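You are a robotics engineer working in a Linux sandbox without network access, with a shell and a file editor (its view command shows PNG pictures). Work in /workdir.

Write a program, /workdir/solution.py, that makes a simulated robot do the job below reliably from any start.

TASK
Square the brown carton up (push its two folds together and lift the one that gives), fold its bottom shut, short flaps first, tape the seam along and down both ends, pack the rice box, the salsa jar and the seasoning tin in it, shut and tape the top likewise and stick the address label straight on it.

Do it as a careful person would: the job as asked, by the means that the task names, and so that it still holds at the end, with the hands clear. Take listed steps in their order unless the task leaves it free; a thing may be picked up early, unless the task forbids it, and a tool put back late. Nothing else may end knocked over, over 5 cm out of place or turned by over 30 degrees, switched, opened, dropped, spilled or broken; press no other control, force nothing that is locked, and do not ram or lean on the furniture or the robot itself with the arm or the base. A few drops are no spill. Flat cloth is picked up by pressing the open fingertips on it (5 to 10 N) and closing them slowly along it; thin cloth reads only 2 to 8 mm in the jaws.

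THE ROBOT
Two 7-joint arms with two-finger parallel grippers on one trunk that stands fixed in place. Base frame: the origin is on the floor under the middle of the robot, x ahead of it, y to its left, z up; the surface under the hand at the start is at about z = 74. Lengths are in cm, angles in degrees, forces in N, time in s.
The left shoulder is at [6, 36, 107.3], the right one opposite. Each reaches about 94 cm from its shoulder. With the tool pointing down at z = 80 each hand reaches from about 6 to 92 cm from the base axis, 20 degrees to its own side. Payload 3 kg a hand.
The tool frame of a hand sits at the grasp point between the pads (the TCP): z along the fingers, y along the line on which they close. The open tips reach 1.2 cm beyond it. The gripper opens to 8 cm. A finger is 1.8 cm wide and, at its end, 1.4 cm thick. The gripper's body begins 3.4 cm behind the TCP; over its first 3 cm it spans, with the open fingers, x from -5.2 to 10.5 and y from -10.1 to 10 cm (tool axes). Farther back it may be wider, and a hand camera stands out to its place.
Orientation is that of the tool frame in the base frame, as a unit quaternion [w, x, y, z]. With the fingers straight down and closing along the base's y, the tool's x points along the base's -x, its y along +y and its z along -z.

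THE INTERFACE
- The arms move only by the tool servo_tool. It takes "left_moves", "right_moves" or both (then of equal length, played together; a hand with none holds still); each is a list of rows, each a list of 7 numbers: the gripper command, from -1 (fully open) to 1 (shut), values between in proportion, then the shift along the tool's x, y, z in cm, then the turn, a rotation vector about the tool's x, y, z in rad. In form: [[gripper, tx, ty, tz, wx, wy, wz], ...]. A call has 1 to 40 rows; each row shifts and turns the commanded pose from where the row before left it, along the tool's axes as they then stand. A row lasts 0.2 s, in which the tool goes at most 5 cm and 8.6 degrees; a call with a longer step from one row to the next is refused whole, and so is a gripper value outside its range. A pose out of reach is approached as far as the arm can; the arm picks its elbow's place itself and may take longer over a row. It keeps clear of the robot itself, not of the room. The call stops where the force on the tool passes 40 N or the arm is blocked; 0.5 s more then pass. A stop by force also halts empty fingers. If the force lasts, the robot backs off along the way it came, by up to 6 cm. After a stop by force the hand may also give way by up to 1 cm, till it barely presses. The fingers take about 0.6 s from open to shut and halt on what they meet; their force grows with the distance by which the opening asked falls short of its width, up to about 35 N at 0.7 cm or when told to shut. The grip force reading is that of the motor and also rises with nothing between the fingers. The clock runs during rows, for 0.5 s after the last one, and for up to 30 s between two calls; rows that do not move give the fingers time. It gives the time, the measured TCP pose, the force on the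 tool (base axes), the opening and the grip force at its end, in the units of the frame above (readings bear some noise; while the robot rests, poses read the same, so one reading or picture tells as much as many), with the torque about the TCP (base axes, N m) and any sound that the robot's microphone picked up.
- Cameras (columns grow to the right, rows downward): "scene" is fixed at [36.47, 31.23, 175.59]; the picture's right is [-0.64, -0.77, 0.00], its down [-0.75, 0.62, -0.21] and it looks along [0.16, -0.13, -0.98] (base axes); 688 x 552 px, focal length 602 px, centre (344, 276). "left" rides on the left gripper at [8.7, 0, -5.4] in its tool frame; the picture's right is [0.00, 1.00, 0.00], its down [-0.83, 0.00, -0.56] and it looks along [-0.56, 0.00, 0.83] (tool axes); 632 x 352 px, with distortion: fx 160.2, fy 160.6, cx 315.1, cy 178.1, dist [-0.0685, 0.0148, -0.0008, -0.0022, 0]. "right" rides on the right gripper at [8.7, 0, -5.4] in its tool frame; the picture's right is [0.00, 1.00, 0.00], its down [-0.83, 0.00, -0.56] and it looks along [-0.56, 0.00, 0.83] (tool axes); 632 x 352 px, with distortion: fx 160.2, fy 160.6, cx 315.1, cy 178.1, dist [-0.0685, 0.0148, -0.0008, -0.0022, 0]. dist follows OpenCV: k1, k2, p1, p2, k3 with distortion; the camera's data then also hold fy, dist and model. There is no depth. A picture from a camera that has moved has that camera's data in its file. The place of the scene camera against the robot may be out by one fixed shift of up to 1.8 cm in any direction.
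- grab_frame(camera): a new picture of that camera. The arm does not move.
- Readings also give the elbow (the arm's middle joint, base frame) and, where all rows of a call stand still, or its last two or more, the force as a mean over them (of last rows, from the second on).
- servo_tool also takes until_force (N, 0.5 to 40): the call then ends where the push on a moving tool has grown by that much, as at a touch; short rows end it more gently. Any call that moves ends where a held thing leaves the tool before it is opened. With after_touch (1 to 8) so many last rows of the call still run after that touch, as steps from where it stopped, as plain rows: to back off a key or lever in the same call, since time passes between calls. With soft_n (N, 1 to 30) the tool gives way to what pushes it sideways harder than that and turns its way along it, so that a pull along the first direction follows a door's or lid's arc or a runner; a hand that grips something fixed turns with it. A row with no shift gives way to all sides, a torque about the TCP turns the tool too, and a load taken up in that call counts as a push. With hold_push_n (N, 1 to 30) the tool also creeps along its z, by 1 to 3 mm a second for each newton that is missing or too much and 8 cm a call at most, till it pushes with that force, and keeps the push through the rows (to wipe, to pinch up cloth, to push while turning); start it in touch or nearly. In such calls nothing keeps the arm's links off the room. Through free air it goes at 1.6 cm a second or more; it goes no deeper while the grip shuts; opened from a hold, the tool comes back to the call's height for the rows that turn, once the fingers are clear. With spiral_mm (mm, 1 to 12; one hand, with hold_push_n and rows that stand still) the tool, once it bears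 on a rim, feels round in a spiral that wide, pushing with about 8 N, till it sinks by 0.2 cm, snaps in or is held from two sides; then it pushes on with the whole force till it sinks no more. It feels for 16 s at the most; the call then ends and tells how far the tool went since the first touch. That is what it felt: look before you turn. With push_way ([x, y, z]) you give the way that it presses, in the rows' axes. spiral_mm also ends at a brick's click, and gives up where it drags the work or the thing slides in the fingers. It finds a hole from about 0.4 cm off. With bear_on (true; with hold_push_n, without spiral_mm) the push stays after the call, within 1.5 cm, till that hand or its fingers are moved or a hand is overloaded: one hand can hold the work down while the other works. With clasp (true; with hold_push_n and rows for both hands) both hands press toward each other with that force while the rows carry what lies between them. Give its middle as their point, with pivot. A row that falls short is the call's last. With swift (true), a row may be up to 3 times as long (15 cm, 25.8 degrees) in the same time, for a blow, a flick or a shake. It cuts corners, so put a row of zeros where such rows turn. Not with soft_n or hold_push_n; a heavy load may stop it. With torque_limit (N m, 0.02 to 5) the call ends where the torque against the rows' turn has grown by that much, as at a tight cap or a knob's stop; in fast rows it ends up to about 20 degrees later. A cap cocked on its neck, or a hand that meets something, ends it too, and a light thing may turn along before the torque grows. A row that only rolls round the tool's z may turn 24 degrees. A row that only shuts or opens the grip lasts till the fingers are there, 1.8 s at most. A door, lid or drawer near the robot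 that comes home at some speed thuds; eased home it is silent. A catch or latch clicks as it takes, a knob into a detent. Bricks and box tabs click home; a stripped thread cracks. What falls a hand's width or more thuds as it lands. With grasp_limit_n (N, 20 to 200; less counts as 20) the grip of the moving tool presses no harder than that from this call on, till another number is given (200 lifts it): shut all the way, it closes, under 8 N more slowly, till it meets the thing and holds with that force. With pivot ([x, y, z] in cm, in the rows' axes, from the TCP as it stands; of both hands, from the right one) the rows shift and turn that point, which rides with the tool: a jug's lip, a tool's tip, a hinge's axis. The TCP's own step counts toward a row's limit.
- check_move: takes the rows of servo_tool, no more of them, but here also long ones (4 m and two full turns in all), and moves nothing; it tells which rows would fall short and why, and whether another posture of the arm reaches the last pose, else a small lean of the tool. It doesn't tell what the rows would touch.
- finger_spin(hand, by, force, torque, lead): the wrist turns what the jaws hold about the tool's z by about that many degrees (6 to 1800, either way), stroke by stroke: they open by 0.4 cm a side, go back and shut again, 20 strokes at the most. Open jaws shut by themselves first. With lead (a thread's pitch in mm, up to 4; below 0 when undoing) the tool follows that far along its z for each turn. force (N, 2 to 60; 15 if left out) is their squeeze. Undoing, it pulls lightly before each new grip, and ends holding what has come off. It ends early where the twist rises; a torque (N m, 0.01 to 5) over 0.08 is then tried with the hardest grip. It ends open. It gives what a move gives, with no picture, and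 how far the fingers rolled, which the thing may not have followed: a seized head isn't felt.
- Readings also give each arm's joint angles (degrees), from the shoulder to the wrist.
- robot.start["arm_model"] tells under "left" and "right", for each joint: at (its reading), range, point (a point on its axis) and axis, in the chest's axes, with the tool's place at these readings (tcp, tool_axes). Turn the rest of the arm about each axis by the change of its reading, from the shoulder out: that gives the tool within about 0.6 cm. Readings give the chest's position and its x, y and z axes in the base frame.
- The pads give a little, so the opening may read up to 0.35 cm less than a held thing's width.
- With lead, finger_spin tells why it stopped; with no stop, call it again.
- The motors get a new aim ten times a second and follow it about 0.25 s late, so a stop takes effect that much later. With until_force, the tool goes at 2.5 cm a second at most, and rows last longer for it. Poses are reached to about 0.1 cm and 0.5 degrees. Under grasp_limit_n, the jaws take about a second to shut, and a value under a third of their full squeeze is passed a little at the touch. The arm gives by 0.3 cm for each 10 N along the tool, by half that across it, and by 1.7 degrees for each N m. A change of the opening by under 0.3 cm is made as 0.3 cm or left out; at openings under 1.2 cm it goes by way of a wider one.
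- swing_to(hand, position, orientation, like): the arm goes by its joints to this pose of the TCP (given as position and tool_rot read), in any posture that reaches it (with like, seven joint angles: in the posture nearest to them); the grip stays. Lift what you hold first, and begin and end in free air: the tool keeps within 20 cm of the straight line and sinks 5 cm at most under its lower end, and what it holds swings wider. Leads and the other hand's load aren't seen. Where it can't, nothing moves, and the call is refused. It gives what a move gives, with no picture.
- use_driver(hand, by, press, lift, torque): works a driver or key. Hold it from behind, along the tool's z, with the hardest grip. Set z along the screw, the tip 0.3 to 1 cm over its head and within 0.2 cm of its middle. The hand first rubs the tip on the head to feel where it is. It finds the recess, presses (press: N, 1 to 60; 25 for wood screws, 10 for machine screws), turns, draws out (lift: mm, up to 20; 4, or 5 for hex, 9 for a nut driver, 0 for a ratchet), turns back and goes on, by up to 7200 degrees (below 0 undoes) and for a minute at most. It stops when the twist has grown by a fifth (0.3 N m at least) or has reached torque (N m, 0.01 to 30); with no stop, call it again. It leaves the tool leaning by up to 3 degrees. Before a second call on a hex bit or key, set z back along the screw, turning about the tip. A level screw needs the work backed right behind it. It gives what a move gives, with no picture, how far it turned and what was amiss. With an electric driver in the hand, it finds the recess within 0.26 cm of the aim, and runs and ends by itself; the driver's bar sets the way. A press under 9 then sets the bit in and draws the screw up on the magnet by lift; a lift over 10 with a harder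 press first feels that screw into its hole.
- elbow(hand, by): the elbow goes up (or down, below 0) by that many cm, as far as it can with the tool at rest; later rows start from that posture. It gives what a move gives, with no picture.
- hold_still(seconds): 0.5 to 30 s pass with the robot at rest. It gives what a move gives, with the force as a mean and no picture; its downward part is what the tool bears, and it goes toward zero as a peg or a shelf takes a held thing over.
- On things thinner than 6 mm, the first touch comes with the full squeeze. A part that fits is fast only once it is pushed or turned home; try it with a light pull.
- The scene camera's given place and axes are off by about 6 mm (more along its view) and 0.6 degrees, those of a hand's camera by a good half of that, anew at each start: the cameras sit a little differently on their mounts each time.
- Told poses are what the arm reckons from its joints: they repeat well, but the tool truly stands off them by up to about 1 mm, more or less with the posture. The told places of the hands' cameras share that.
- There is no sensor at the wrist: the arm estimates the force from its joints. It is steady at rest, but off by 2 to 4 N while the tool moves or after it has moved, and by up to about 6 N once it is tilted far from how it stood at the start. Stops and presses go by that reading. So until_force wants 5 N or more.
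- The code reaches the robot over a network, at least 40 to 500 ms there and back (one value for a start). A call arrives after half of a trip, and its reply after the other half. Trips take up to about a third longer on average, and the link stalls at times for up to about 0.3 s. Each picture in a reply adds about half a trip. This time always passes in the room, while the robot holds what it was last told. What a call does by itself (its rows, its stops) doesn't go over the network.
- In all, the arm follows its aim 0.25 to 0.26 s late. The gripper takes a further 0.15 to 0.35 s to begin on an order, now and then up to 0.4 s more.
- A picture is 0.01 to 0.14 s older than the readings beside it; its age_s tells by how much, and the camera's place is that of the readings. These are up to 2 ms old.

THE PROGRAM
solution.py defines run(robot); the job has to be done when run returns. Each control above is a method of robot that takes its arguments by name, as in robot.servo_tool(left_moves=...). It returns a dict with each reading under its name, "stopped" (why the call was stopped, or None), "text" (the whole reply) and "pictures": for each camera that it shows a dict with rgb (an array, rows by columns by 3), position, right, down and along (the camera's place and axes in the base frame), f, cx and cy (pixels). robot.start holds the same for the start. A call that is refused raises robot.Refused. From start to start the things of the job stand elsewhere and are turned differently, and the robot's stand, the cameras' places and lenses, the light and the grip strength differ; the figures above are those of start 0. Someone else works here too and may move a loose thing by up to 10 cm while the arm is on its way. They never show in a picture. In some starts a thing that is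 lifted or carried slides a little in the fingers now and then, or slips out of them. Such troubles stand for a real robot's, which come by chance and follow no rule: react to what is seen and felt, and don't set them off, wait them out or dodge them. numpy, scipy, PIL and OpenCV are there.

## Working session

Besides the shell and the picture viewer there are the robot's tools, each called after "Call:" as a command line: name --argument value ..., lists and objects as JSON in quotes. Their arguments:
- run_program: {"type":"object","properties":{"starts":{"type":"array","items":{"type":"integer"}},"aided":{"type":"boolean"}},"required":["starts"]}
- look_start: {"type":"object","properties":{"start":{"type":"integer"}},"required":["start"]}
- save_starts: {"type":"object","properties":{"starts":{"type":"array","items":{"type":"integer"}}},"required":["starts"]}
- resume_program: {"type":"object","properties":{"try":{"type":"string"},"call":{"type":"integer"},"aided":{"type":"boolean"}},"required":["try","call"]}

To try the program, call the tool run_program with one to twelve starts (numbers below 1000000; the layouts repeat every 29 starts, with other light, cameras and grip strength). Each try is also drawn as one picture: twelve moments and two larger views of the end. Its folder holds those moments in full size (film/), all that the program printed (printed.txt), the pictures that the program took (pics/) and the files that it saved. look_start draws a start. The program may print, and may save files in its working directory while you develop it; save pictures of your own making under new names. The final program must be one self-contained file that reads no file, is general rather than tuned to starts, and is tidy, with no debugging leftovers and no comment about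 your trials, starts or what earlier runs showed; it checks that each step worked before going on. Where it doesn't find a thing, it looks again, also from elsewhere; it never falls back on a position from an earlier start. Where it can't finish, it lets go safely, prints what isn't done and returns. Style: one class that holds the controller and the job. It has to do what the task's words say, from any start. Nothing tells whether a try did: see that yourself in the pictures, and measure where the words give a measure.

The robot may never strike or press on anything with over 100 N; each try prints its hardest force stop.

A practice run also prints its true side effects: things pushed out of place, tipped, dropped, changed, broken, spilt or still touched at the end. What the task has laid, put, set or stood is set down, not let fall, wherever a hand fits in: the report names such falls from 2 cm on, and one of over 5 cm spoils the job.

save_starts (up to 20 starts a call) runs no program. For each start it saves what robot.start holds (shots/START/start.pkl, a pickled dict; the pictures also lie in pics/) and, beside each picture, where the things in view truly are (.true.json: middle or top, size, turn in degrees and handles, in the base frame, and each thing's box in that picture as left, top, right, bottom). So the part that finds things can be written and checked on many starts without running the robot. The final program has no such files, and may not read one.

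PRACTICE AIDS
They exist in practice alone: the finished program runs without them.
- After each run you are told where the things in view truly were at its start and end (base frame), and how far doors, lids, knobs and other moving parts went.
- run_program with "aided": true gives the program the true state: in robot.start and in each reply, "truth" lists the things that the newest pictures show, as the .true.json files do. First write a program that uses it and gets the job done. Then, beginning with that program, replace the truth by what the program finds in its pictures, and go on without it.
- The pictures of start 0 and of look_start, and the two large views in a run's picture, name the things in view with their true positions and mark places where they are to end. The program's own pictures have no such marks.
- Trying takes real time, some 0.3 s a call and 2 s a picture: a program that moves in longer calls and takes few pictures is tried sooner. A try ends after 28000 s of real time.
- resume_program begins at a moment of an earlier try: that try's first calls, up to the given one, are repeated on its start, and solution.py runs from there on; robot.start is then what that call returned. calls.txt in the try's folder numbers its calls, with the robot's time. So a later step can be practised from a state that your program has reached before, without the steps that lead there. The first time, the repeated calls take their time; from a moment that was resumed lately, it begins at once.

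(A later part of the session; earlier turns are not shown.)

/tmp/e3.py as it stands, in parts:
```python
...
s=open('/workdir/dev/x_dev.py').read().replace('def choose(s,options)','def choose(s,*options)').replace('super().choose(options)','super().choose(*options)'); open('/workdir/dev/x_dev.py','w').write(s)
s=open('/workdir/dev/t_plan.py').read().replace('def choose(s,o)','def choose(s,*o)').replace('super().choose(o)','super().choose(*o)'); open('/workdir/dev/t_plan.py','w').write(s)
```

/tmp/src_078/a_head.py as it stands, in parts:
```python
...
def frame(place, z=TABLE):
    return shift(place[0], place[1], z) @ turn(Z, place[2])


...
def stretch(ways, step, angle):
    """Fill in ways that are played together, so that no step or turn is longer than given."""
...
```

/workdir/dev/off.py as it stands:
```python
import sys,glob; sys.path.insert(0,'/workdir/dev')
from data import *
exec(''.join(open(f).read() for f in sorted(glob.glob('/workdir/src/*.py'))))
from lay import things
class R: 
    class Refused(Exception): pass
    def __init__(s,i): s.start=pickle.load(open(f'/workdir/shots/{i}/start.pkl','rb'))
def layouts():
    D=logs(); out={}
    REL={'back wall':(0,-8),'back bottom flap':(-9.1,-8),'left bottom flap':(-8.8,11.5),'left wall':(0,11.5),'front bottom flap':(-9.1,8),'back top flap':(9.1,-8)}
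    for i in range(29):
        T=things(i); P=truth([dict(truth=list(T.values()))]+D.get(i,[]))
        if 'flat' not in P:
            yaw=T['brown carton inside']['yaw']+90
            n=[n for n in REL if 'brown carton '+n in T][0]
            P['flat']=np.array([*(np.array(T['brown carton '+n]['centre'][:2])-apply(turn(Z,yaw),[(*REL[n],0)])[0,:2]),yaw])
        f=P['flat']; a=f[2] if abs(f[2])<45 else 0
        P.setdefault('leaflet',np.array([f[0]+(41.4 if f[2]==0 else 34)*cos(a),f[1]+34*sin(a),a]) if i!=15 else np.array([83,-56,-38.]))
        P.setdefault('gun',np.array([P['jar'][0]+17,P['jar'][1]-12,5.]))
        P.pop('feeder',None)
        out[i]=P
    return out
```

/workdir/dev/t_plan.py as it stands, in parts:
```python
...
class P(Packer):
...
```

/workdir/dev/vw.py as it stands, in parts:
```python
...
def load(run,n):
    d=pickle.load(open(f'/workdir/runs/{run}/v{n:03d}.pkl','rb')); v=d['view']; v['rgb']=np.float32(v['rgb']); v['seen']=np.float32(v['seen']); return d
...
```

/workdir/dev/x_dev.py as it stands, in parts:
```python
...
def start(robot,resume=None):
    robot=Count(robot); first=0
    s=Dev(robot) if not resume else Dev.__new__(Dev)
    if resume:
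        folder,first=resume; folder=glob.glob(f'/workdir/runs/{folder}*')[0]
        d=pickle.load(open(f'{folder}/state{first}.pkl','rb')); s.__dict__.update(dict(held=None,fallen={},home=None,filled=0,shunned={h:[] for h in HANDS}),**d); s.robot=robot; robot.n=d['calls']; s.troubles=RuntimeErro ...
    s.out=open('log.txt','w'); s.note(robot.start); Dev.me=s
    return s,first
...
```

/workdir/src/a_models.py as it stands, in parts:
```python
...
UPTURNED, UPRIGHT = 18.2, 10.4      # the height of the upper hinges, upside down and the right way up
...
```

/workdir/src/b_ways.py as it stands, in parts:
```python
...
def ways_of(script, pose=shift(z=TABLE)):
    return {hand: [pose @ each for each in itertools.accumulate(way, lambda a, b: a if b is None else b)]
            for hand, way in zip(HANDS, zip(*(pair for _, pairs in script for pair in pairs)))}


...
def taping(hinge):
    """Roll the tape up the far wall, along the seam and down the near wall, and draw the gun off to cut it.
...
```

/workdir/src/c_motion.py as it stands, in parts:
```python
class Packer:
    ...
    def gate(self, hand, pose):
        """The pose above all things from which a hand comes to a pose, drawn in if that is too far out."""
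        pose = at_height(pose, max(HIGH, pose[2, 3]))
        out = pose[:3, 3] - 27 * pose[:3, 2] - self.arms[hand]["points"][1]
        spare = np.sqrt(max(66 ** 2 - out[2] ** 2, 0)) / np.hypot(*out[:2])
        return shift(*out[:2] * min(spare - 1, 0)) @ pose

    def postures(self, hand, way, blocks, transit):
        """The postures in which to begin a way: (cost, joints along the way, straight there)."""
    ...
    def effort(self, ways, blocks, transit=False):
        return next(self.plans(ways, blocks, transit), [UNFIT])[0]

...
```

```bash
cd /workdir; cat dev/t_tape.py; cat dev/t_enter.py; cat dev/x_dev.py; cat dev/go.sh; cat dev/t_plan.py
```

```text
from t_why import *
def f(a):
    hinge,y=a; s=P(0); sc=sum(taping(hinge),[])
    return [''.join('.' if e>=10 else f'{e:.0f}'[-1] for e in (s.effort(ways_of(sc,frame((x,y,yaw))),[]) for yaw in (-24,-12,-6,0,6,12,24))) for x in (46,50,54,58,62,66,70)]
if __name__=='__main__':
  with Pool(2) as p:
    ys=(20,14,8,0,-10,-24)
    for y,r,q in zip(ys,p.map(f,[(UPTURNED,y) for y in ys]),p.map(f,[(UPRIGHT,y) for y in ys])): print(f'{y:3d} |',' '.join(r),' || ',' '.join(q))
from off import *
def packer(run,step,ql=None,qr=None):
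    s=Packer.__new__(Packer); s.__dict__.update(pickle.load(open(f'/workdir/runs/{run}/state{step}.pkl','rb'))); s.reading=dict(s.reading)
    for h,q in zip(HANDS,(ql,qr)):
        if q is not None:
            s.reading[h+'_joint angles']=q; T=s.aim[h]=s.forward(h,np.array([q],float))[0][0]
            s.reading[h+'_position']=T[:3,3]; s.reading[h+'_tool_rot']=np.roll(Rotation.from_matrix(T[:3,:3]).as_quat(),1)
    return s
if __name__=='__main__':
  for run,ql,qr in (('077_start11',[-137,62,144,146,-32,91,24],[16,-23,-2,139,-2,49,4]),('077_start8',[-136,63,143,145,-33,92,24],[35,-23,-8,139,-11,50,26]),('077_start8',[-109,84,137,142,-47,112,44],[92,-44,-55,136,-48,66,52]),('077_start2',None,None)):
    s=packer(run,4,ql,qr); s.load['right']=GUN_BALLS; s.places.pop('gun')
    ways=ways_of(sum(taping(UPTURNED),[]),frame(s.places['carton'])); B=s.obstacles('carton')
    W=stretch({h:[s.gate(h,w[0]),*w] for h,w in ways.items()},6,14)
    for h in HANDS:
        t=time.time()
        for tr in (False,True): print(run,h,tr,[(round(c,1),k[0].round().astype(int).tolist()) for c,k,st in s.postures(h,W[h],B,tr)[:2]],round(time.time()-t,1))
    print([round(c,1) for c,_ in itertools.islice(s.plans(ways,B),5)],round(s.effort(ways,B),1))
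import pickle,time,os,glob,traceback,sys,re
np.set_printoptions(precision=1, suppress=True, linewidth=170)
NAMES={'rice':'rice box','jar':'salsa jar','tin':'seasoning tin','gun':'red tape gun','label':'address label','leaflet':'leaflet'}
class Count:
    def __init__(s,r): s.r=r; s.n=0; s.start=r.start; s.Refused=r.Refused
    def __getattr__(s,k):
        f=getattr(s.r,k)
        def g(**kw):
            t=time.time()
            try: r=f(**kw)
            except s.Refused as e:
                if k!='swing_to': Dev.me.log('     REFUSED',k,str(e)[:200])
                raise
            s.n+=1
            if k=='check_move' and 'every row' not in r['text']: Dev.me.log('     check',f'{time.time()-t:.1f}s',r['text'][:230])
            return r
        return g
_fit,_shows=fit,shows_tape
_filling=filling
def filling(*a):
    r=_filling(*a); Dev.me.log('  filling',round(r)); return r
def shows_tape(views,pose,line):
    r=_shows(views,pose,line); Dev.me.log('  tape?',np.array(line[0]),r); return r
def fit(views,name,*a):
    r=_fit(views,name,*a)
    if name=='stuck label':
        s=Dev.me; t=s.T.get('address label'); s.log('  stuck label',r[0],f'{r[1]:.2f}',t and (t['centre'],t['yaw'],t['tilt'],t['foot_top_z']),s.T.get('brown carton front top flap',{}).get('centre'))
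    return r
class Dev(Packer):
    T={}; QUIET=False; nv=0; issues=[]; STRICT=False
    def log(s,*a): print(f"[{s.robot.n} t{s.reading['time']:.0f}]",*a,file=s.out); s.out.flush()
    def note(s,r):
        for t in r.get('truth') or []: s.T[t['name']]=t
        n=len(s.sounds); r=super().note(r); st=r.get('stopped') or ''
        if s.sounds[n:] or st and 'as much as' not in st: s.log('   >>',*s.sounds[n:],st[:110])
        return r
    def carton_truth(s):
        T=s.T
        if 'brown carton' not in T: return ''
        o=' '.join(f"{n.split()[2][:2]}{n.split()[3][0].upper()}{t['now']:.0f}" for n,t in sorted(T.items()) if 'now' in t and 'carton' in n and abs(t['now'])>0.5)
        t=T['brown carton']; return f"{t['centre']} yaw {t['yaw']} tilt {t.get('tilt')} {o}"
    def snap(s,h):
        v=super().snap(h); s.nv+=1
        pickle.dump(dict(view=dict(v,rgb=np.float16(v['rgb']),seen=np.float16(v['seen'])),T=dict(s.T),places=dict(s.places),state=s.state,hand=h,pose=s.pose(h)),open(f'v{s.robot.n:03d}.pkl','wb'))
        return v
    def find(s,name):
        lost=name not in s.places; p=super().find(name); t=s.T.get(NAMES[name])
        if lost: s.log('  FOUND',s.model(name),p,t and (t['centre'],t['yaw'],t.get('tilt')))
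        return p
    def track(s,views,name,*k):
        old=s.places[name].copy(); r=super().track(views,name,*k); model=s.model(name); p=s.places[name]; t=s.T.get(NAMES.get(name))
        show=name=='carton' or len(views)==1 or np.linalg.norm((p-old)[:2])>0.8
        m=show and _fit(views,model or name,[p])[1]
        if name=='carton': s.log('  see',model,p,f'{m:.2f}','moved',p-old,s.carton_truth())
        elif show: s.log('  see',name,p,f'{m:.2f}','moved',p-old,'err',t and (p[:2]-t['centre'][:2]).round(2).tolist(),t and round(wrap(p[2]-t['yaw'],90),1))
        return r
    def inspect(s,*states):
        v=super().inspect(*states)
        if len(states)>1: s.log('  merits',*[f"{m}={_fit(v,m,[s.places['carton']])[1]:.2f}" for m in states])
        return v
    def choose(s,*options):
        t=time.process_time(); c=super().choose(*options)
        s.log('  chose',[x.args[4:] if isinstance(x,partial) else x if not isinstance(x,np.ndarray) or x.ndim==1 else x[:3,[0,3]].T.ravel() for x in c if not isinstance(x,list)] if isinstance(c,tuple) else c,f'{time.process_time()-t:.0f}s'); return c
    def move(s,ways,*a,**k):
        moved=[h for h in ways if len(ways)==1 or not np.allclose(ways[h][-1],s.aim[h],atol=.01)]
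        try: return super().move(ways,*a,**k)
        finally:
            if (k.get('rest') or k.get('until_force')) and not s.QUIET: s.log('     mv',*[f"{h[0]} {s.pose(h)[:3,3]} F{s.force(h)} w{s.width(h)}" for h in ways if h in moved])
    def feel(s,h,d,force,enough=bool):
        a=s.aim[h]; s.QUIET=True; f0=s.force(h); H=[]
        def e(): H.append(round(float((f0-s.force(h))@d),1)); return enough()
        try: super().feel(h,d,force,e)
        finally: s.QUIET=False; s.log('     felt',round((s.aim[h]-a)[:3,3]@d,1),H[-6:],round(float((f0-s.force(h))@d),1),'w',s.width(h))
    def swing(s,h,*a):
        try: super().swing(h,*a)
        except s.robot.Refused as e: s.log('     refused',h,s.joints(h).round(0),a[1].round(0),len(a),str(e)[:140]); raise
        s.log('     swing',h,s.joints(h).round(0),'off',np.abs(s.joints(h)-a[1]).max().round(0))
    def holding(s):
        r=super().holding(); s.held and s.log('     holding',s.held[1],r,s.width(s.held[0]),'grip',s.reading[s.held[0]+'_finger_force']); return r
    def let_go(s):
        e=sys.exc_info()[1]; where=[f.name for f in traceback.extract_tb(e.__traceback__)][1:]
        s.log('TROUBLE',repr(e)[:150],where); status(s,'',s.out); s.issues.append(f'{s.step}@{s.robot.n}:{str(e)[:60]}'); super().let_go()
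def start(robot,resume=None):
    robot=Count(robot); first=0
    s=Dev(robot) if not resume else Dev.__new__(Dev)
    if resume:
        folder,first=resume; folder=glob.glob(f'/workdir/runs/{folder}*')[0]
        d=pickle.load(open(f'{folder}/state{first}.pkl','rb')); s.__dict__.update(dict(held=None,fallen={},home=None,filled=0,shunned={h:[] for h in HANDS}),**d); s.robot=robot; robot.n=d['calls']; s.troubles=RuntimeError,robot.Refused
    s.out=open('log.txt','w'); s.note(robot.start); Dev.me=s
    return s,first
def save(s,i):
    d={k:v for k,v in s.__dict__.items() if k not in('robot','out','troubles')}; d['calls']=s.robot.n; pickle.dump(d,open(f'state{i}.pkl','wb'))
def drive(robot,resume=None,last=99):
    s,first=start(robot,resume); t0=time.time()
    for i,(name,step,worked) in enumerate(s.steps()):
        if i<first: continue
        save(s,i); s.step=i
        if i>last: break
        s.log('STEP',i,name)
        def check():
            try: r=worked()
            except s.troubles as e: s.log('CHECK ERROR',repr(e)[:150]); s.issues.append(f'{i}@{s.robot.n}:check {str(e)[:50]}'); raise
            if not r: s.log('NOT DONE'); s.issues.append(f'{i}@{s.robot.n}:notdone')
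            return r
        try: trouble=s.attempt(step,check)
        except Exception as e: s.log(traceback.format_exc()[-900:]); trouble=repr(e)
        if trouble: save(s,99); print('FAILED',i,name,trouble[:150]); break
        if i==0: s.log(s.places,s.table.round(2).tolist())
    else: save(s,i+1); print('all done')
    if s.issues: print(*s.issues[:8],sep=' | ')
    s.log('END real',round(time.time()-t0)); return s
def attach(robot,folder,step,calls):
    s,_=start(robot,(folder,step)); s.robot.n=calls; s.out=sys.stdout
    s.aim={h:s.pose(h) for h in HANDS}; s.opening={h:round(s.width(h)*2)/2 for h in HANDS}; return s
def status(s,tag='',file=None):
    o=[]
    for h in HANDS:
        o.append(f"{h[0]} {s.pose(h)[:3,3]} F{s.force(h)} q{s.joints(h).round(0)}")
    a,b=s.robot_balls('left')[4:,None],s.robot_balls('right')[None,4:]
    g=np.linalg.norm(a[...,:3]-b[...,:3],axis=-1)-a[...,3]-b[...,3]
    print(tag,re.sub(' +',' ',' | '.join(o)).replace('. ',' '),f'gap {g.min():.1f}',np.unravel_index(g.argmin(),g.shape)[0]+4,np.unravel_index(g.argmin(),g.shape)[1]+4,file=file)
def shot(s,cam,name,key='address'):
    from PIL import Image
    r=s.note(s.robot.grab_frame(camera=cam)); Image.fromarray(r['pictures'][cam]['rgb']).save(name+'.png')
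    P=np.linalg.inv(frame(s.places['carton']))
    print(name,*[(apply(P,[x['centre']])[0].round(1).tolist(),round(wrap(x.get('yaw',0)-s.places['carton'][2],90),1),x.get('tilt'),x.get('foot_top_z')) for x in r.get('truth') or [] if key in x['name']])
#!/bin/sh
# usage: go.sh "args of drive" [appendix]
cd /workdir; printf 'def run(robot):\n    drive(robot%s)\n' "${1:+,$1}" > /tmp/tail.py; python dev/build.py dev/x_dev.py ${2:-/tmp/tail.py}; python -c "import ast;ast.parse(open('solution.py').read())"
import sys,time; sys.path.insert(0,'/workdir/dev')
from off import *
from multiprocessing import Pool
LAY=layouts()
EDGE={0:28.5,1:28.5,2:48,3:53.2,4:33.5,5:38.5,6:38.7,7:48,8:28.5,9:28.7,10:28.2,12:38.4,13:38.3,14:23.3,28:33.5,11:33.5,16:28.5,17:28.5,18:43.5,19:38.5,20:38.5,21:33.5,22:38.5,23:43.5,24:28.5,25:38.5,26:38.5,27:48}
class Done(Exception): pass
def txt(x):
    return str(x.round(0).astype(int)) if isinstance(x,np.ndarray) and x.ndim==1 else '' if isinstance(x,(np.ndarray,list)) or x is None else f'{x:.1f}' if isinstance(x,float) else str(x.args[4:]) if isinstance(x,partial) else str(x)
class P(Packer):
    def __init__(s,i):
        super().__init__(R(i)); s.log=[]; s.places={('carton' if k=='flat' else k):v.copy() for k,v in LAY[i].items()}
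        s.table=np.array([(-1,0,EDGE[i]),(0,1,-70),(0,-1,-44),(1,0,-EDGE[i]-50)]) if i!=15 else np.array([(cos(a),sin(a),-d) for a,d in((137,-47.6),(227,41.9),(47,75),(-43,98))])
    def carry(s,script,end): s.places['carton']=np.array(end)
    def inspect(s,*a): pass
    def perform(s,*a): pass
    def set_down(s,*a): pass
    def pick(s,n,*a):
        try: super().pick(n,*a)
        except Done: s.log[-1]=n+' '+s.log[-1]; return Held(s.last[0],n,s.places.pop(n),*s.last[1:3])
    def park(s,*a): raise Done
    def choose(s,*o):
        t=time.time()
        try: c=s.last=super().choose(*o)
        except RuntimeError: s.log.append(f'NONE {time.time()-t:.0f}s'); raise
        x=' '.join(txt(x) for x in c[1:]) if isinstance(c,tuple) else '->'+txt(c)
        if isinstance(c,tuple) and len(c)==4 and not isinstance(c[0],str): x+=' ('+' '.join(f'{v:.0f}' for v in s.costs(*c))+')'
        elif isinstance(c,tuple): x=c[0][0]+(f'{c[3]-c[2]:.1f}' if c[3]-c[2]<2 else '')+('L' if c[1][2,2]>-.9 else '')
        s.log.append(x+(f' {time.time()-t:.0f}s' if time.time()-t>3 else '')); return c
def job(i):
    s=P(i)
    for st,f in(('flat',s.square),('tall',s.upturn),('bottom taped',s.turn_over),('on its side',s.turn_over)):
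        s.state=st
        try: f()
        except RuntimeError: break
    else:
      s.state='spread'
      for n in GOODS:
        try: s.pack(n)
        except (Done,RuntimeError): del s.places[n]
    return i,LAY[i]['flat'].round(0).astype(int),re.sub(' +',' ',' | '.join(s.log))
if __name__=='__main__':
    for r in Pool(2).imap(job,[int(a) for a in sys.argv[1:]] or range(29)): print(*r,flush=True)
```

```bash
cd /workdir; ls runs | tail -30
```

```text
070_start8
071_start15
072_start8
073_start10
074_start10
075_start10
076_start12
077_start10
077_start11
077_start13
077_start15
077_start2
077_start4
077_start5
077_start6
077_start7
077_start8
078_start15
079_start29
079_start30
079_start32
079_start38
079_start41
079_start43
079_start44
079_start45
079_start46
079_start47
079_start48
079_start49
```

```bash
cd /workdir; cat > dev/t_tape2.py <<'E'
from t_why import *
XS=(42,48,54,60,66,72); YAWS_=(-75,-60,-45,-30,-15,0,15,30)
def f(a):
    hinge,y,hand=a; s=P(0); sc=sum(taping(hinge),[])
    return [''.join('.' if e>=10 else f'{e:.0f}'[-1] for e in (s.effort({hand:ways_of(sc,frame((x,y,yaw)))[hand]},[]) for yaw in YAWS_)) for x in XS]
if __name__=='__main__':
  with Pool(2) as p:
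    ys=(30,20,10,0,-10,-20,-30); print(XS,YAWS_)
    for hand in ('right','left'):
      print(hand)
      for y,r,q in zip(ys,p.map(f,[(UPTURNED,y,hand) for y in ys]),p.map(f,[(UPRIGHT,y,hand) for y in ys])): print(f'{y:3d} |',' '.join(r),' || ',' '.join(q),flush=True)
E
cat dev/t_why.py | head -30; time dev/py dev/t_tape2.py
```

```text
from t_plan import *
np.set_printoptions(precision=1, suppress=True, linewidth=170)
def why(s,ways,blocks):
    W=stretch({h:[s.gate(h,w[0]),*w] for h,w in ways.items()},6,14); out=[]
    for h,w in W.items():
        o=s.postures(h,w,blocks,False)
        if not o: out.append(h+' no seeds'); continue
        c,tr,_=o[0]; lo,hi=s.arms[h]['range']; m=np.minimum(tr-lo,hi-tr); m[:,3]=np.minimum(tr[:,3]-26,180-tr[:,3])
        ease=np.linalg.svd(jacobian(*s.forward(h,tr)),compute_uv=False)[:,-1]
        b=s.arm_balls(h,tr)[:,4:]; gap=np.minimum(clearance(b,blocks),b[...,2]-b[...,3]-TABLE)
        miss=np.linalg.norm(s.forward(h,tr)[0][:,:3,3]-w[:,:3,3],axis=1)
        out.append(f"{h[0]} {c:.1f} margin {m.min():.0f}(j{m.min(0).argmin()+1}@{m.min(1).argmin()}/{len(w)}) ease {ease.min():.3f}@{ease.argmin()} gap {gap.min():.1f} miss {miss.max():.1f}@{miss.argmax()}")
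    return ' | '.join(out)+f' => {s.effort(ways,blocks):.1f}'
def gaps(s,at,task): return {n:round(float(clearance(placed(at,task.balls),blocks_of(n,p)).min()),1) for n,p in s.places.items() if n!='carton' and n not in task.without and clearance(placed(at,task.balls),blocks_of(n,p)).min()<1.5}
if __name__=='__main__':
  for i in map(int,sys.argv[1:]):
    s=P(i); st=s.places['carton']; z=np.zeros(3); print(i,st)
    for n,t in(('sq0',task_of(squaring(0))),('sq12',task_of(squaring(12))),('turn',task_of(turning(z,z,1)))):
        print(' ',n,gaps(s,frame(st),t),why(s,ways_of(t.script,frame(st)),s.obstacles('carton',*GOODS)))
    for b in (0,90,180):
        t=carrying_task(sliding,'flat',st,st,b,0,0); print('  clasp',b,np.round(list(s.costs(0,st,[task_of(sliding(z,z,b,0,0))],None))),gaps(s,shift(z=TABLE),t),why(s,ways_of(t.script),s.obstacles('carton',*GOODS)))
(42, 48, 54, 60, 66, 72) (-75, -60, -45, -30, -15, 0, 15, 30)
right
 30 | ..213... ..32.... ...2.... ...4.... ........ ........  ||  ..5...3. ........ ........ ........ ........ ........
 20 | .111...0 .1113.12 .312..2. ..1..... ..2..... ........  ||  .2....30 .3....02 ..4...2. ..3..2.. ..2..... ........
 10 | 1111.... 1111..12 2113..01 .113.22. .12..3.. .1......  ||  13...... 1.....11 3.....01 .....12. .....3.. .34.....
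  0 | 3311.... 0112.... 021..3.1 122..11. 113..0.. 115.3...  ||  ........ 1....... 2....320 3....10. 3....0.. 3...1...
-10 | 333..... .21....1 121....0 215...21 113.113. 11..0...  ||  ........ .......1 .......0 ......11 ....102. ....0...
-20 | .......1 42.....0 20....20 21....10 22..122. 13..0...  ||  .......1 .......0 ......10 ......00 ....111. ...30...
-30 | ......10 3.....10 23....00 12....00 14.2.13. 1..00...  ||  ......10 ......10 ......00 .....100 ...2203. ...00...
left
 30 | 01...... 0012...3 00000111 ..000100 ...40000 .....000  ||  01...... 00123... 00002111 .2000011 ...10001 .....000
 20 | 02...... 00121211 00001110 .4000100 ...20000 .....000  ||  02...... 00112221 00001110 .1000111 ...00011 ....2000
 10 | 01112112 00001101 20001000 ..100000 ....0001 .....000  ||  0122.21. 00001101 00001101 ..000111 ...10001 ....3100
  0 | 00001001 00000000 .2000000 ...00100 ....0000 .....100  ||  00010011 00011100 .0001111 ..200011 ....0000 .....000
-10 | 10010000 .2000001 ..300010 ....0001 .....000 ......10  ||  00000111 .0001112 ..100011 ...10001 ....2001 ......10
-20 | ..000101 ..400001 ...30001 ....4001 ......13 ........  ||  .1000111 ..110001 ...10001 ....3001 ......12 ........
-30 | ...00014 ....101. .....21. ........ ........ ........  ||  ...10113 ....111. .....21. ........ ........ ........
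real	1m47.297s
user	3m5.582s
sys	0m1.606s
```

```bash
cd /workdir; cat dev/lg; W=210 dev/lg 079_start38 4 | head -50
```

```text
#!/bin/sh
# lg run_startN fromStep [toStep]
sed -n "/STEP $2 /,/STEP ${3:-99} /p" /workdir/runs/$1/log.txt | grep '^\[\|^ l \|Error' | grep -v '\^\^\|~~' | sed 's/  */ /g; s/\[ /[/g; s/ \]/]/g; s/np.float64//g; s/array//g' | cut -c1-${W:-190}
[93 t242] STEP 4 tape its bottom
[93 t242] chose [0, ([48.1, 9.5, -18.]), None] 0s
[93 t242] chose ['right', ([-1. , 0. , -0.3, -4. , -1.7, 2.6]), 2.2, 4.6] 0s
[96 t248] swing right [1. -17. 14. 134. 6. 48. -3.] off 1.0
[99 t254] mv r [54.5 -22. 86.7] F[1.4 -2.5 0.6] w4.6
[100 t254] see gun [58.1 -19.2 15.4] 0.79 moved [0.3 0.2 0.3] err [0.15, 0.14] 0.4
[101 t256] mv r [54.7 -21.9 81.7] F[-0.7 -1.8 1.5] w4.6
[102 t256] see gun [58.2 -19. 15.7] 0.52 moved [0.1 0.1 0.3] err [0.22, 0.25] 0.7
[103 t259] mv r [54.8 -21.8 76.5] F[0.6 -0.4 2.8] w4.6
[104 t261] mv r [54.8 -21.9 76.6] F[1.1 0.3 2.7] w2.19
[105 t263] mv r [54.7 -21.9 78.5] F[1.5 0.2 -2.8] w2.19
[107 t267] TROUBLE RuntimeError('it is out of reach') ['tape', 'enter']
 l [36 42 114.9] F[-0.3 -0.7 -1.4] q[-60 -60 34 146 29 89 -42.] | r [54.8 -21.8 112] F[-0.7 -1.2 -2.4] q[-2 -17 17 133 7 48 -4.] gap 27.9 4 5
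[109 t270] holding gun True 2.21 grip 24.8
[110 t272] swing right [38. -17. -21. 133. -9. 48. 7.] off 2.0
[113 t275] holding gun True 2.21 grip 25.1
[114 t278] mv r [54.8 -21.8 79.1] F[3.3 -1.4 -3.7] w2.21
[115 t280] mv r [54.8 -21.8 76.6] F[0.2 -0.3 -1.5] w2.21
[117 t284] mv r [54.8 -21.8 76.8] F[0.8 -0.4 0.9] w4.6
[121 t291] swing left [-13. -27. 18. 130. 10. 86. 7.] off 1.0
[125 t293] see bottom folded [48.2 9.5 -18.] 0.85 moved [0.2 0. 0.] [50.8, 17.4, 87.1] yaw 162.0 tilt 90 baB47 baW90 frB47 frT1 leB87 leW90 riB87 riW90
[125 t293] merits bottom taped=0.81 bottom folded=0.85
[125 t293] tape? [-10.5 18.3] False
[125 t293] NOT DONE
[125 t293] chose [0, ([48.2, 9.5, -18.]), None] 0s
[125 t293] chose ['right', ([-1. , 0. , -0.3, -4. , -1.7, 2.6]), 2.2, 4.6] 0s
[130 t303] mv r [54.6 -21.8 86.7] F[-0.5 -0.4 1.6] w4.6
[131 t303] see gun [58.1 -19. 16.3] 0.79 moved [0.2 0.1 0.6] err [0.11, 0.09] 0.3
[132 t305] mv r [54.7 -21.7 81.7] F[-0.6 -2.8 2.4] w4.6
[133 t305] see gun [58.3 -18.9 16.3] 0.52 moved [0.1 0.1 0.] err [0.26, 0.2] 0.3
[134 t309] mv r [54.7 -21.7 76.6] F[1.5 -1.6 1.8] w4.6
[135 t311] mv r [54.7 -21.7 76.6] F[1. -2.5 2.7] w2.21
[136 t312] mv r [54.7 -21.7 78.5] F[0.9 -1.4 -4.1] w2.19
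[138 t316] TROUBLE RuntimeError('it is out of reach') ['tape', 'enter']
 l [36 42 115.] F[-0.8 -1 -0.1] q[-15 -47 3 148 2 79 -14.] | r [54.9 -21.7 112] F[0.8 -2.9 -3.2] q[42 -17 -24 133 -10 49 8.] gap 43.8 9 9
[140 t319] holding gun True 2.21 grip 24.8
[141 t322] swing right [87. -38. -61. 131. -42. 60. 30.] off 4.0
[144 t325] holding gun True 2.21 grip 25.3
[145 t327] mv r [54.9 -21.8 79.1] F[0. -3.3 -2.7] w2.19
[146 t330] mv r [54.9 -21.7 76.6] F[0.6 -1.4 -0.3] w2.21
[148 t334] mv r [54.8 -21.8 76.7] F[-1. -0.6 1.7] w4.6
[152 t342] swing left [41. -29. -27. 130. -8. 86. 26.] off 2.0
[156 t343] see bottom folded [48.1 9.5 -18.] 0.86 moved [-0.1 0. 0.] [50.8, 17.4, 87.1] yaw 162.0 tilt 90 baB47 baW90 frB47 frT1 leB87 leW90 riB87 riW90
[156 t343] merits bottom taped=0.81 bottom folded=0.86
[156 t343] tape? [-10.5 18.3] False
[156 t343] NOT DONE
[156 t343] chose [0, ([48.1, 9.5, -18.]), None] 0s
[156 t343] chose ['right', ([-1. , 0. , -0.3, -4. , -1.7, 2.6]), 2.2, 4.6] 0s
[161 t354] mv r [54.7 -21.8 86.6] F[1.2 -1.6 0.9] w4.6
[162 t354] see gun [58.3 -18.9 15.7] 0.79 moved [0.2 0.2 0.1] err [0.2, 0.17] -0.3
```

```bash
cd /workdir; W=210 dev/lg 079_start46 13 | tail -42 | head -30
```

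```text
[355 t676] mv r [63.1 22.3 99.] F[-1.6 0.5 -1.7] w2.21
[361 t682] >> heard: rip 
[361 t682] felt 1.2 [0.9, 1.3, 1.2, 3.5, 4.6, 5.3] 5.3 w 2.21
[362 t685] >> heard: rip 
[362 t685] mv r [61.4 21.7 102.4] F[3.1 2.7 -2.3] w2.26
[363 t688] mv r [59.9 21.2 105.] F[0.8 0.3 -1.1] w2.21
[367 t692] >> heard: rip 
[368 t694] felt 1.0 [-0.9, -0.6, -0.3, 5.8] 8.6 w 2.21
[369 t697] >> heard: rip, rip 
[369 t697] mv r [50.7 18.4 104.] F[2.1 3.1 11.7] w2.21
[370 t700] mv l [43.4 32.7 96.2] F[-1.2 -3.1 -4.3] w7.99
[371 t706] >> heard: rip, rip, rip 
[371 t706] mv r [30.4 12.1 98.7] F[-0.2 0.9 5.1] w2.21
[372 t709] mv l [55.8 19.7 89.6] F[0.7 -2.6 -2.5] w7.99
[373 t711] mv l [55.8 19.8 88.] F[-3. -3.5 13.3] w7.8
[374 t713] >> heard: rip 
[374 t713] mv r [26.3 10.8 98.7] F[-0.2 2. 4.9] w2.21
[375 t719] mv r [20.3 9.1 91.8] F[-1.7 1.1 -1.7] w2.21
[380 t724] >> heard: rip 
[382 t726] >> heard: rip 
[387 t732] felt 2.4 [4.7, 4.7, 4.6, 5.0, 5.0, 4.7] 4.7 w 2.45
[388 t735] >> heard: rip, rip, snap, rip 
[388 t735] mv r [22.7 9.8 90.1] F[-5.8 0.4 -1.6] w2.5
[389 t738] >> heard: snap 
[389 t738] mv r [24.8 10.4 98.5] F[-0.1 1. -2.3] w2.28
[390 t740] mv l [53.4 27.4 102.1] F[0.9 -1.5 -0.8] w7.99 r [24.8 10.4 108.4] F[-0.4 1.8 -2.2] w2.21
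[391 t741] refused right [-43. 55. 117. 142. 116. -1. -5.] [-87. 49. 120. 134. -50. 67. 33.] 2 it found no way there; nothing moved
[391 t741] refused right [-43. 55. 117. 142. 116. -1. -5.] [-77. 64. 118. 132. -62. 79. 40.] 2 it found no way there; nothing moved
[391 t741] TROUBLE RuntimeError('it found no way there; nothing moved') ['tape', 'put_back', 'set_down', 'enter']
 l [53.5 27.4 102.1] F[-1.3 -1.2 -1.1] q[-69 -29 67 139 65 66 -23.] | r [24.8 10.4 112] F[-0.6 1.2 -1.5] q[-43 55 117 142 116 -1 -5.] gap 13.6 4 29
```

```bash
cd /workdir; ls runs/079_start46 | head -30; ls runs/079_start46/film; python - <<'E'
import pickle
s=pickle.load(open('/workdir/shots/0/start.pkl','rb'))
import numpy as np
np.set_printoptions(precision=2,suppress=True)
m=s['arm_model']['right']
for k,v in m.items(): print(k,np.array(v))
E
```

```text
calls.txt
film
film.png
log.txt
pics
printed.txt
solution.py
state0.pkl
state1.pkl
state10.pkl
state11.pkl
state12.pkl
state13.pkl
state2.pkl
state3.pkl
state4.pkl
state5.pkl
state6.pkl
state7.pkl
state8.pkl
state9.pkl
state99.pkl
v004.pkl
v005.pkl
v008.pkl
v009.pkl
v012.pkl
v013.pkl
v019.pkl
v021.pkl
00_0s.png
01_35s.png
02_59s.png
03_99s.png
04_142s.png
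05_182s.png
06_229s.png
07_286s.png
08_354s.png
09_496s.png
10_615s.png
11_753s.png
at [ 35.78  12.06   4.89 107.94  -1.17  60.05  41.12]
range [[-164.  164.]
 [ -99.   99.]
 [-164.  164.]
 [   6.  174.]
 [-164.  164.]
 [ -33.  179.]
 [-209.  119.]]
point [[  6.   -36.     0.  ]
 [  6.   -36.     0.  ]
 [ 11.36 -32.14  30.9 ]
 [ 17.47 -26.87  29.18]
 [ 45.73  -2.39  17.16]
 [ 45.73  -2.39  17.16]
 [ 52.36   3.4    6.46]]
axis [[ 0.    0.    1.  ]
 [-0.58  0.81  0.  ]
 [ 0.17  0.12  0.98]
 [-0.65  0.76  0.02]
 [ 0.65  0.57 -0.5 ]
 [-0.66  0.75  0.  ]
 [-0.    0.   -1.  ]]
slides [False False False False False False False]
tcp [52.36  3.4  -3.54]
tool_axes [[-1. -0.  0.]
 [-0.  1.  0.]
 [-0.  0. -1.]]
```

View /workdir/runs/079_start46/film/11_753s.png

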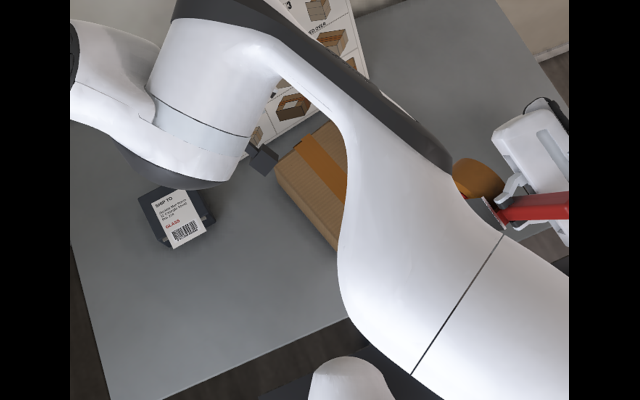

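```bash
cd /workdir; cat > dev/t_tape3.py <<'E'
from t_why import *
s=P(0)
for hinge,place in ((UPTURNED,(48,10,-18)),(UPTURNED,(54,10,-30)),(UPTURNED,(54,10,-45)),(UPTURNED,(56,8,6)),(UPRIGHT,(56,8,6)),(UPRIGHT,(49,17,16)),(UPRIGHT,(50,-10,30)),(UPRIGHT,(66,0,0))):
    w=ways_of(sum(taping(hinge),[]),frame(place))['right']; W=stretch({'right':[s.gate('right',w[0]),*w]},6,14)['right']
    print(hinge,place,len(W))
    for c,k,_ in s.postures('right',W,[],False)[:3]: print('  ',round(c,1),k[0].round(),k[-10].round(),k[-1].round(),'j6min',k[:,5].min().round(),'j4max',k[:,3].max().round())
E
dev/py dev/t_tape3.py | sed 's/\. / /g; s/  */ /g'
```

```text
18.2 (48, 10, -18) 50
 3.3 [ -57 45 102 116 -164 -6 -91.] [ 4 16 76 145 -155 63 -100.] [ -40 31 115 136 -145 29 -77.] j6min -16.0 j4max 145.0
18.2 (54, 10, -30) 50
 3.0 [ -56 57 100 123 -131 14 -132.] [ 2 50 75 132 -160 76 -129.] [ -16 65 99 129 -143 57 -110.] j6min 2.0 j4max 132.0
18.2 (54, 10, -45) 50
 1.1 [ -62 49 110 131 -134 32 -114.] [ 21 49 63 114 -146 82 -129.] [ -2 53 90 114 -137 66 -101.] j6min 21.0 j4max 131.0
 2.9 [ 134 69 -108 133 134 41 74.] [128 85 -69 87 122 -20 70.] [132 56 -73 95 129 -8 88.] j6min -24.0 j4max 133.0
18.2 (56, 8, 6) 50
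 0.4 [-97 -15 111 109 97 76 40.] [-82 16 134 161 146 55 -67.] [-73 41 136 148 112 12 15.] j6min 12.0 j4max 163.0
 0.5 [-49 27 83 110 64 43 45.] [-72 19 123 161 146 52 -71.] [-62 48 127 145 120 2 1.] j6min 2.0 j4max 163.0
 0.5 [ 72 11 -55 109 93 72 39.] [ 88 -14 -36 162 147 56 -65.] [ 96 -35 -35 150 110 19 22.] j6min 19.0 j4max 163.0
10.4 (56, 8, 6) 50
 0.4 [ -4 12 27 113 87 60 30.] [ 5 7 45 161 147 71 -71.] [ 5 -29 45 158 125 62 29.] j6min 52.0 j4max 162.0
 0.6 [ 14 11 7 112 90 63 30.] [ 27 6 24 161 148 73 -68.] [ 27 -22 24 156 122 52 23.] j6min 52.0 j4max 162.0
 0.6 [ 27 11 -6 112 92 65 30.] [ 42 5 10 161 149 73 -67.] [ 41 -21 10 156 121 48 20.] j6min 48.0 j4max 162.0
10.4 (49, 17, 16) 50
 0.2 [ 8 15 26 109 86 59 31.] [ 17 9 42 158 145 70 -70.] [ 15 -25 44 155 123 60 27.] j6min 51.0 j4max 159.0
 0.3 [ 15 15 19 109 87 61 31.] [ 25 8 34 158 146 71 -69.] [ 23 -22 36 154 122 56 25.] j6min 53.0 j4max 160.0
 0.3 [ 27 14 5 109 90 63 31.] [ 40 7 20 158 147 72 -68.] [ 38 -19 21 153 121 52 22.] j6min 52.0 j4max 160.0
10.4 (50, -10, 30) 50
 0.8 [ 66 59 -92 108 112 146 25.] [ 78 63 -82 163 73 146 -88.] [ 93 73 -116 156 59 160 -22.] j6min 131.0 j4max 164.0
 0.9 [-46 21 54 110 56 88 30.] [-62 1 44 169 56 91 -64.] [-55 -40 39 162 59 126 4.] j6min 73.0 j4max 170.0
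 0.9 [-46 21 54 110 56 88 30.] [-63 1 45 169 56 91 -64.] [-55 -40 40 162 59 126 4.] j6min 73.0 j4max 170.0
10.4 (66, 0, 0) 50
 0.1 [ -7 20 21 102 82 62 33.] [ -1 10 35 156 136 70 -67.] [ -3 -20 37 152 115 62 26.] j6min 54.0 j4max 158.0
 0.1 [ 6 19 6 101 86 66 33.] [ 17 8 18 157 137 72 -65.] [ 15 -17 20 152 113 57 23.] j6min 57.0 j4max 158.0
 0.1 [ 18 19 -8 101 89 70 33.] [ 31 8 5 157 138 74 -64.] [ 30 -16 6 152 112 53 22.] j6min 53.0 j4max 159.0
```

```bash
cd /workdir; W=200 dev/lg 079_start44 4 5 | grep -v 'mv r\|mv l\|heard' | head -24; echo; W=200 dev/lg 079_start44 13 | head -14
```

```text
[83 t203] STEP 4 tape its bottom
[83 t203] chose [0, ([57.3, -26. , 11.8]), None] 0s
[83 t203] chose ['right', ([-1. , 0. , -0.3, -4. , -1.7, 2.6]), 2.2, 4.6] 0s
[88 t215] swing right [-80. -39. 27. 147. 31. 62. -58.] off 2.0
[92 t220] see gun [39. -63.6 -12.2] 0.75 moved [0.3 -0. -0.4] err [-0.02, -0.02] -0.2
[94 t222] see gun [39. -63.6 -12.5] 0.47 moved [-0. 0. -0.3] err [-0.03, -0.02] -0.5
[102 t241] swing left [-53. -43. 98. 104. 9. 50. 62.] off 1.0
[113 t261] felt 1.0 [0.2, 0.5, 0.6, 2.7, 4.7] 4.7 w 2.19
[120 t274] felt 1.0 [0.1, 0.4, 1.3, 4.6] 10.4 w 2.19
[129 t303] felt 0.4 [5.7] 17.1 w 2.51
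[130 t305] TROUBLE RuntimeError('stopped in row 6 (right hand): the arm was blocked (upper arm on something outside); the commanded pose is now the measured one') ['tape', 'play', 'move', 'move']
 l [64.2 -23.9 96] F[-1.1 0.1 3.3] q[-113 -56 141 65 62 52 27.] | r [29 -31.4 101.7] F[-1.8 3.9 -3.2] q[-67 -23 28 168 59 112 -54.] gap 19.8 9 26
[134 t311] holding gun True 3.81 grip 42.0
[137 t317] holding gun True 2.19 grip 41.8
[147 t335] see bottom taped [58. -26.1 16.2] 0.88 moved [0.7 -0.2 4.3] [56.1, -18.2, 87.1] yaw -164.0 tilt 90 baB90 baT1 baW90 frB90 frT2 leB90 leW90 riB90 riW90
[147 t335] see gun [39.9 -63.7 -12.1] 0.52 moved [0.9 -0.1 0.4] err [-0.25, -0.03] 0.9
[147 t335] merits bottom taped=0.88 bottom folded=0.80
[147 t335] tape? [-10.5 18.3] True
[153 t345] tape? [-11.8 17.1] False
[153 t345] NOT DONE
[153 t345] chose [0, ([58. , -26.1, 16.2]), None] 0s
[153 t345] chose ['right', ([1. , -0. , 0. , 0. , 0. , 6.8]), (3.4), (5.8)] 1s
[153 t345] chose [34. -78. 112.7] 0s
[153 t345] chose ['right', ([1. , -0. , 0. , 0. , 0. , 6.8]), (3.4), (5.8)] 1s

[440 t912] STEP 13 tape its top
[440 t912] chose [(4.965870509715644), ([58., -26., 12.]), (10.4,)] 1s
[443 t922] swing right [-35. 6. 6. 118. 62. 101. -131.] off 1.0
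[446 t930] >> stopped in row 12 (right hand): the force on the tool passed its limit at 40 N (the readings are from after th
[447 t931] mv l [57. -12.2 81.5] F[-0.7 1. 0.4] w7.99 r [55.7 -39.4 82.2] F[-3.7 11.8 28.6] w7.97
[448 t933] >> stopped in row 4 (right hand): the force on the tool passed its limit at 40 N (the readings are from after the
[449 t935] >> stopped in row 6 (right hand): the force on the tool passed its limit at 40 N (the readings are from after the
[449 t935] mv l [57. -14.4 81.3] F[-0.5 -1.4 -1.5] w7.99 r [56. -38.6 82.] F[-1.8 3.5 0.9] w7.97
[449 t935] TROUBLE RuntimeError('stopped in row 6 (right hand): the force on the tool passed its limit at 40 N (the readings are from after the stop); the commanded pose ['tape', 'settle', 'carry', 'p
 l [57 -14.4 81.3] F[-0.5 -1.4 -1.5] q[11 54 28 97 94 45 -151.] | r [56 -38.6 82] F[-1.8 3.5 0.9] q[-30 37 7 118 62 77 -154.] gap 21.8 37 34
[457 t946] see top folded [56.3 -26.1 -3.1] 0.85 moved [-0.1 -0.1 -0.2] [57.3, -17.6, 79.2] yaw -3.0 tilt 90 baB90 baT43 baW90 frB90 frT49 leB90 leT87 leW90 riB90 riT87 riW90
[457 t946] merits top taped=0.82 top folded=0.85
[457 t946] tape? [-10.5 10.6] False
[457 t946] NOT DONE
```

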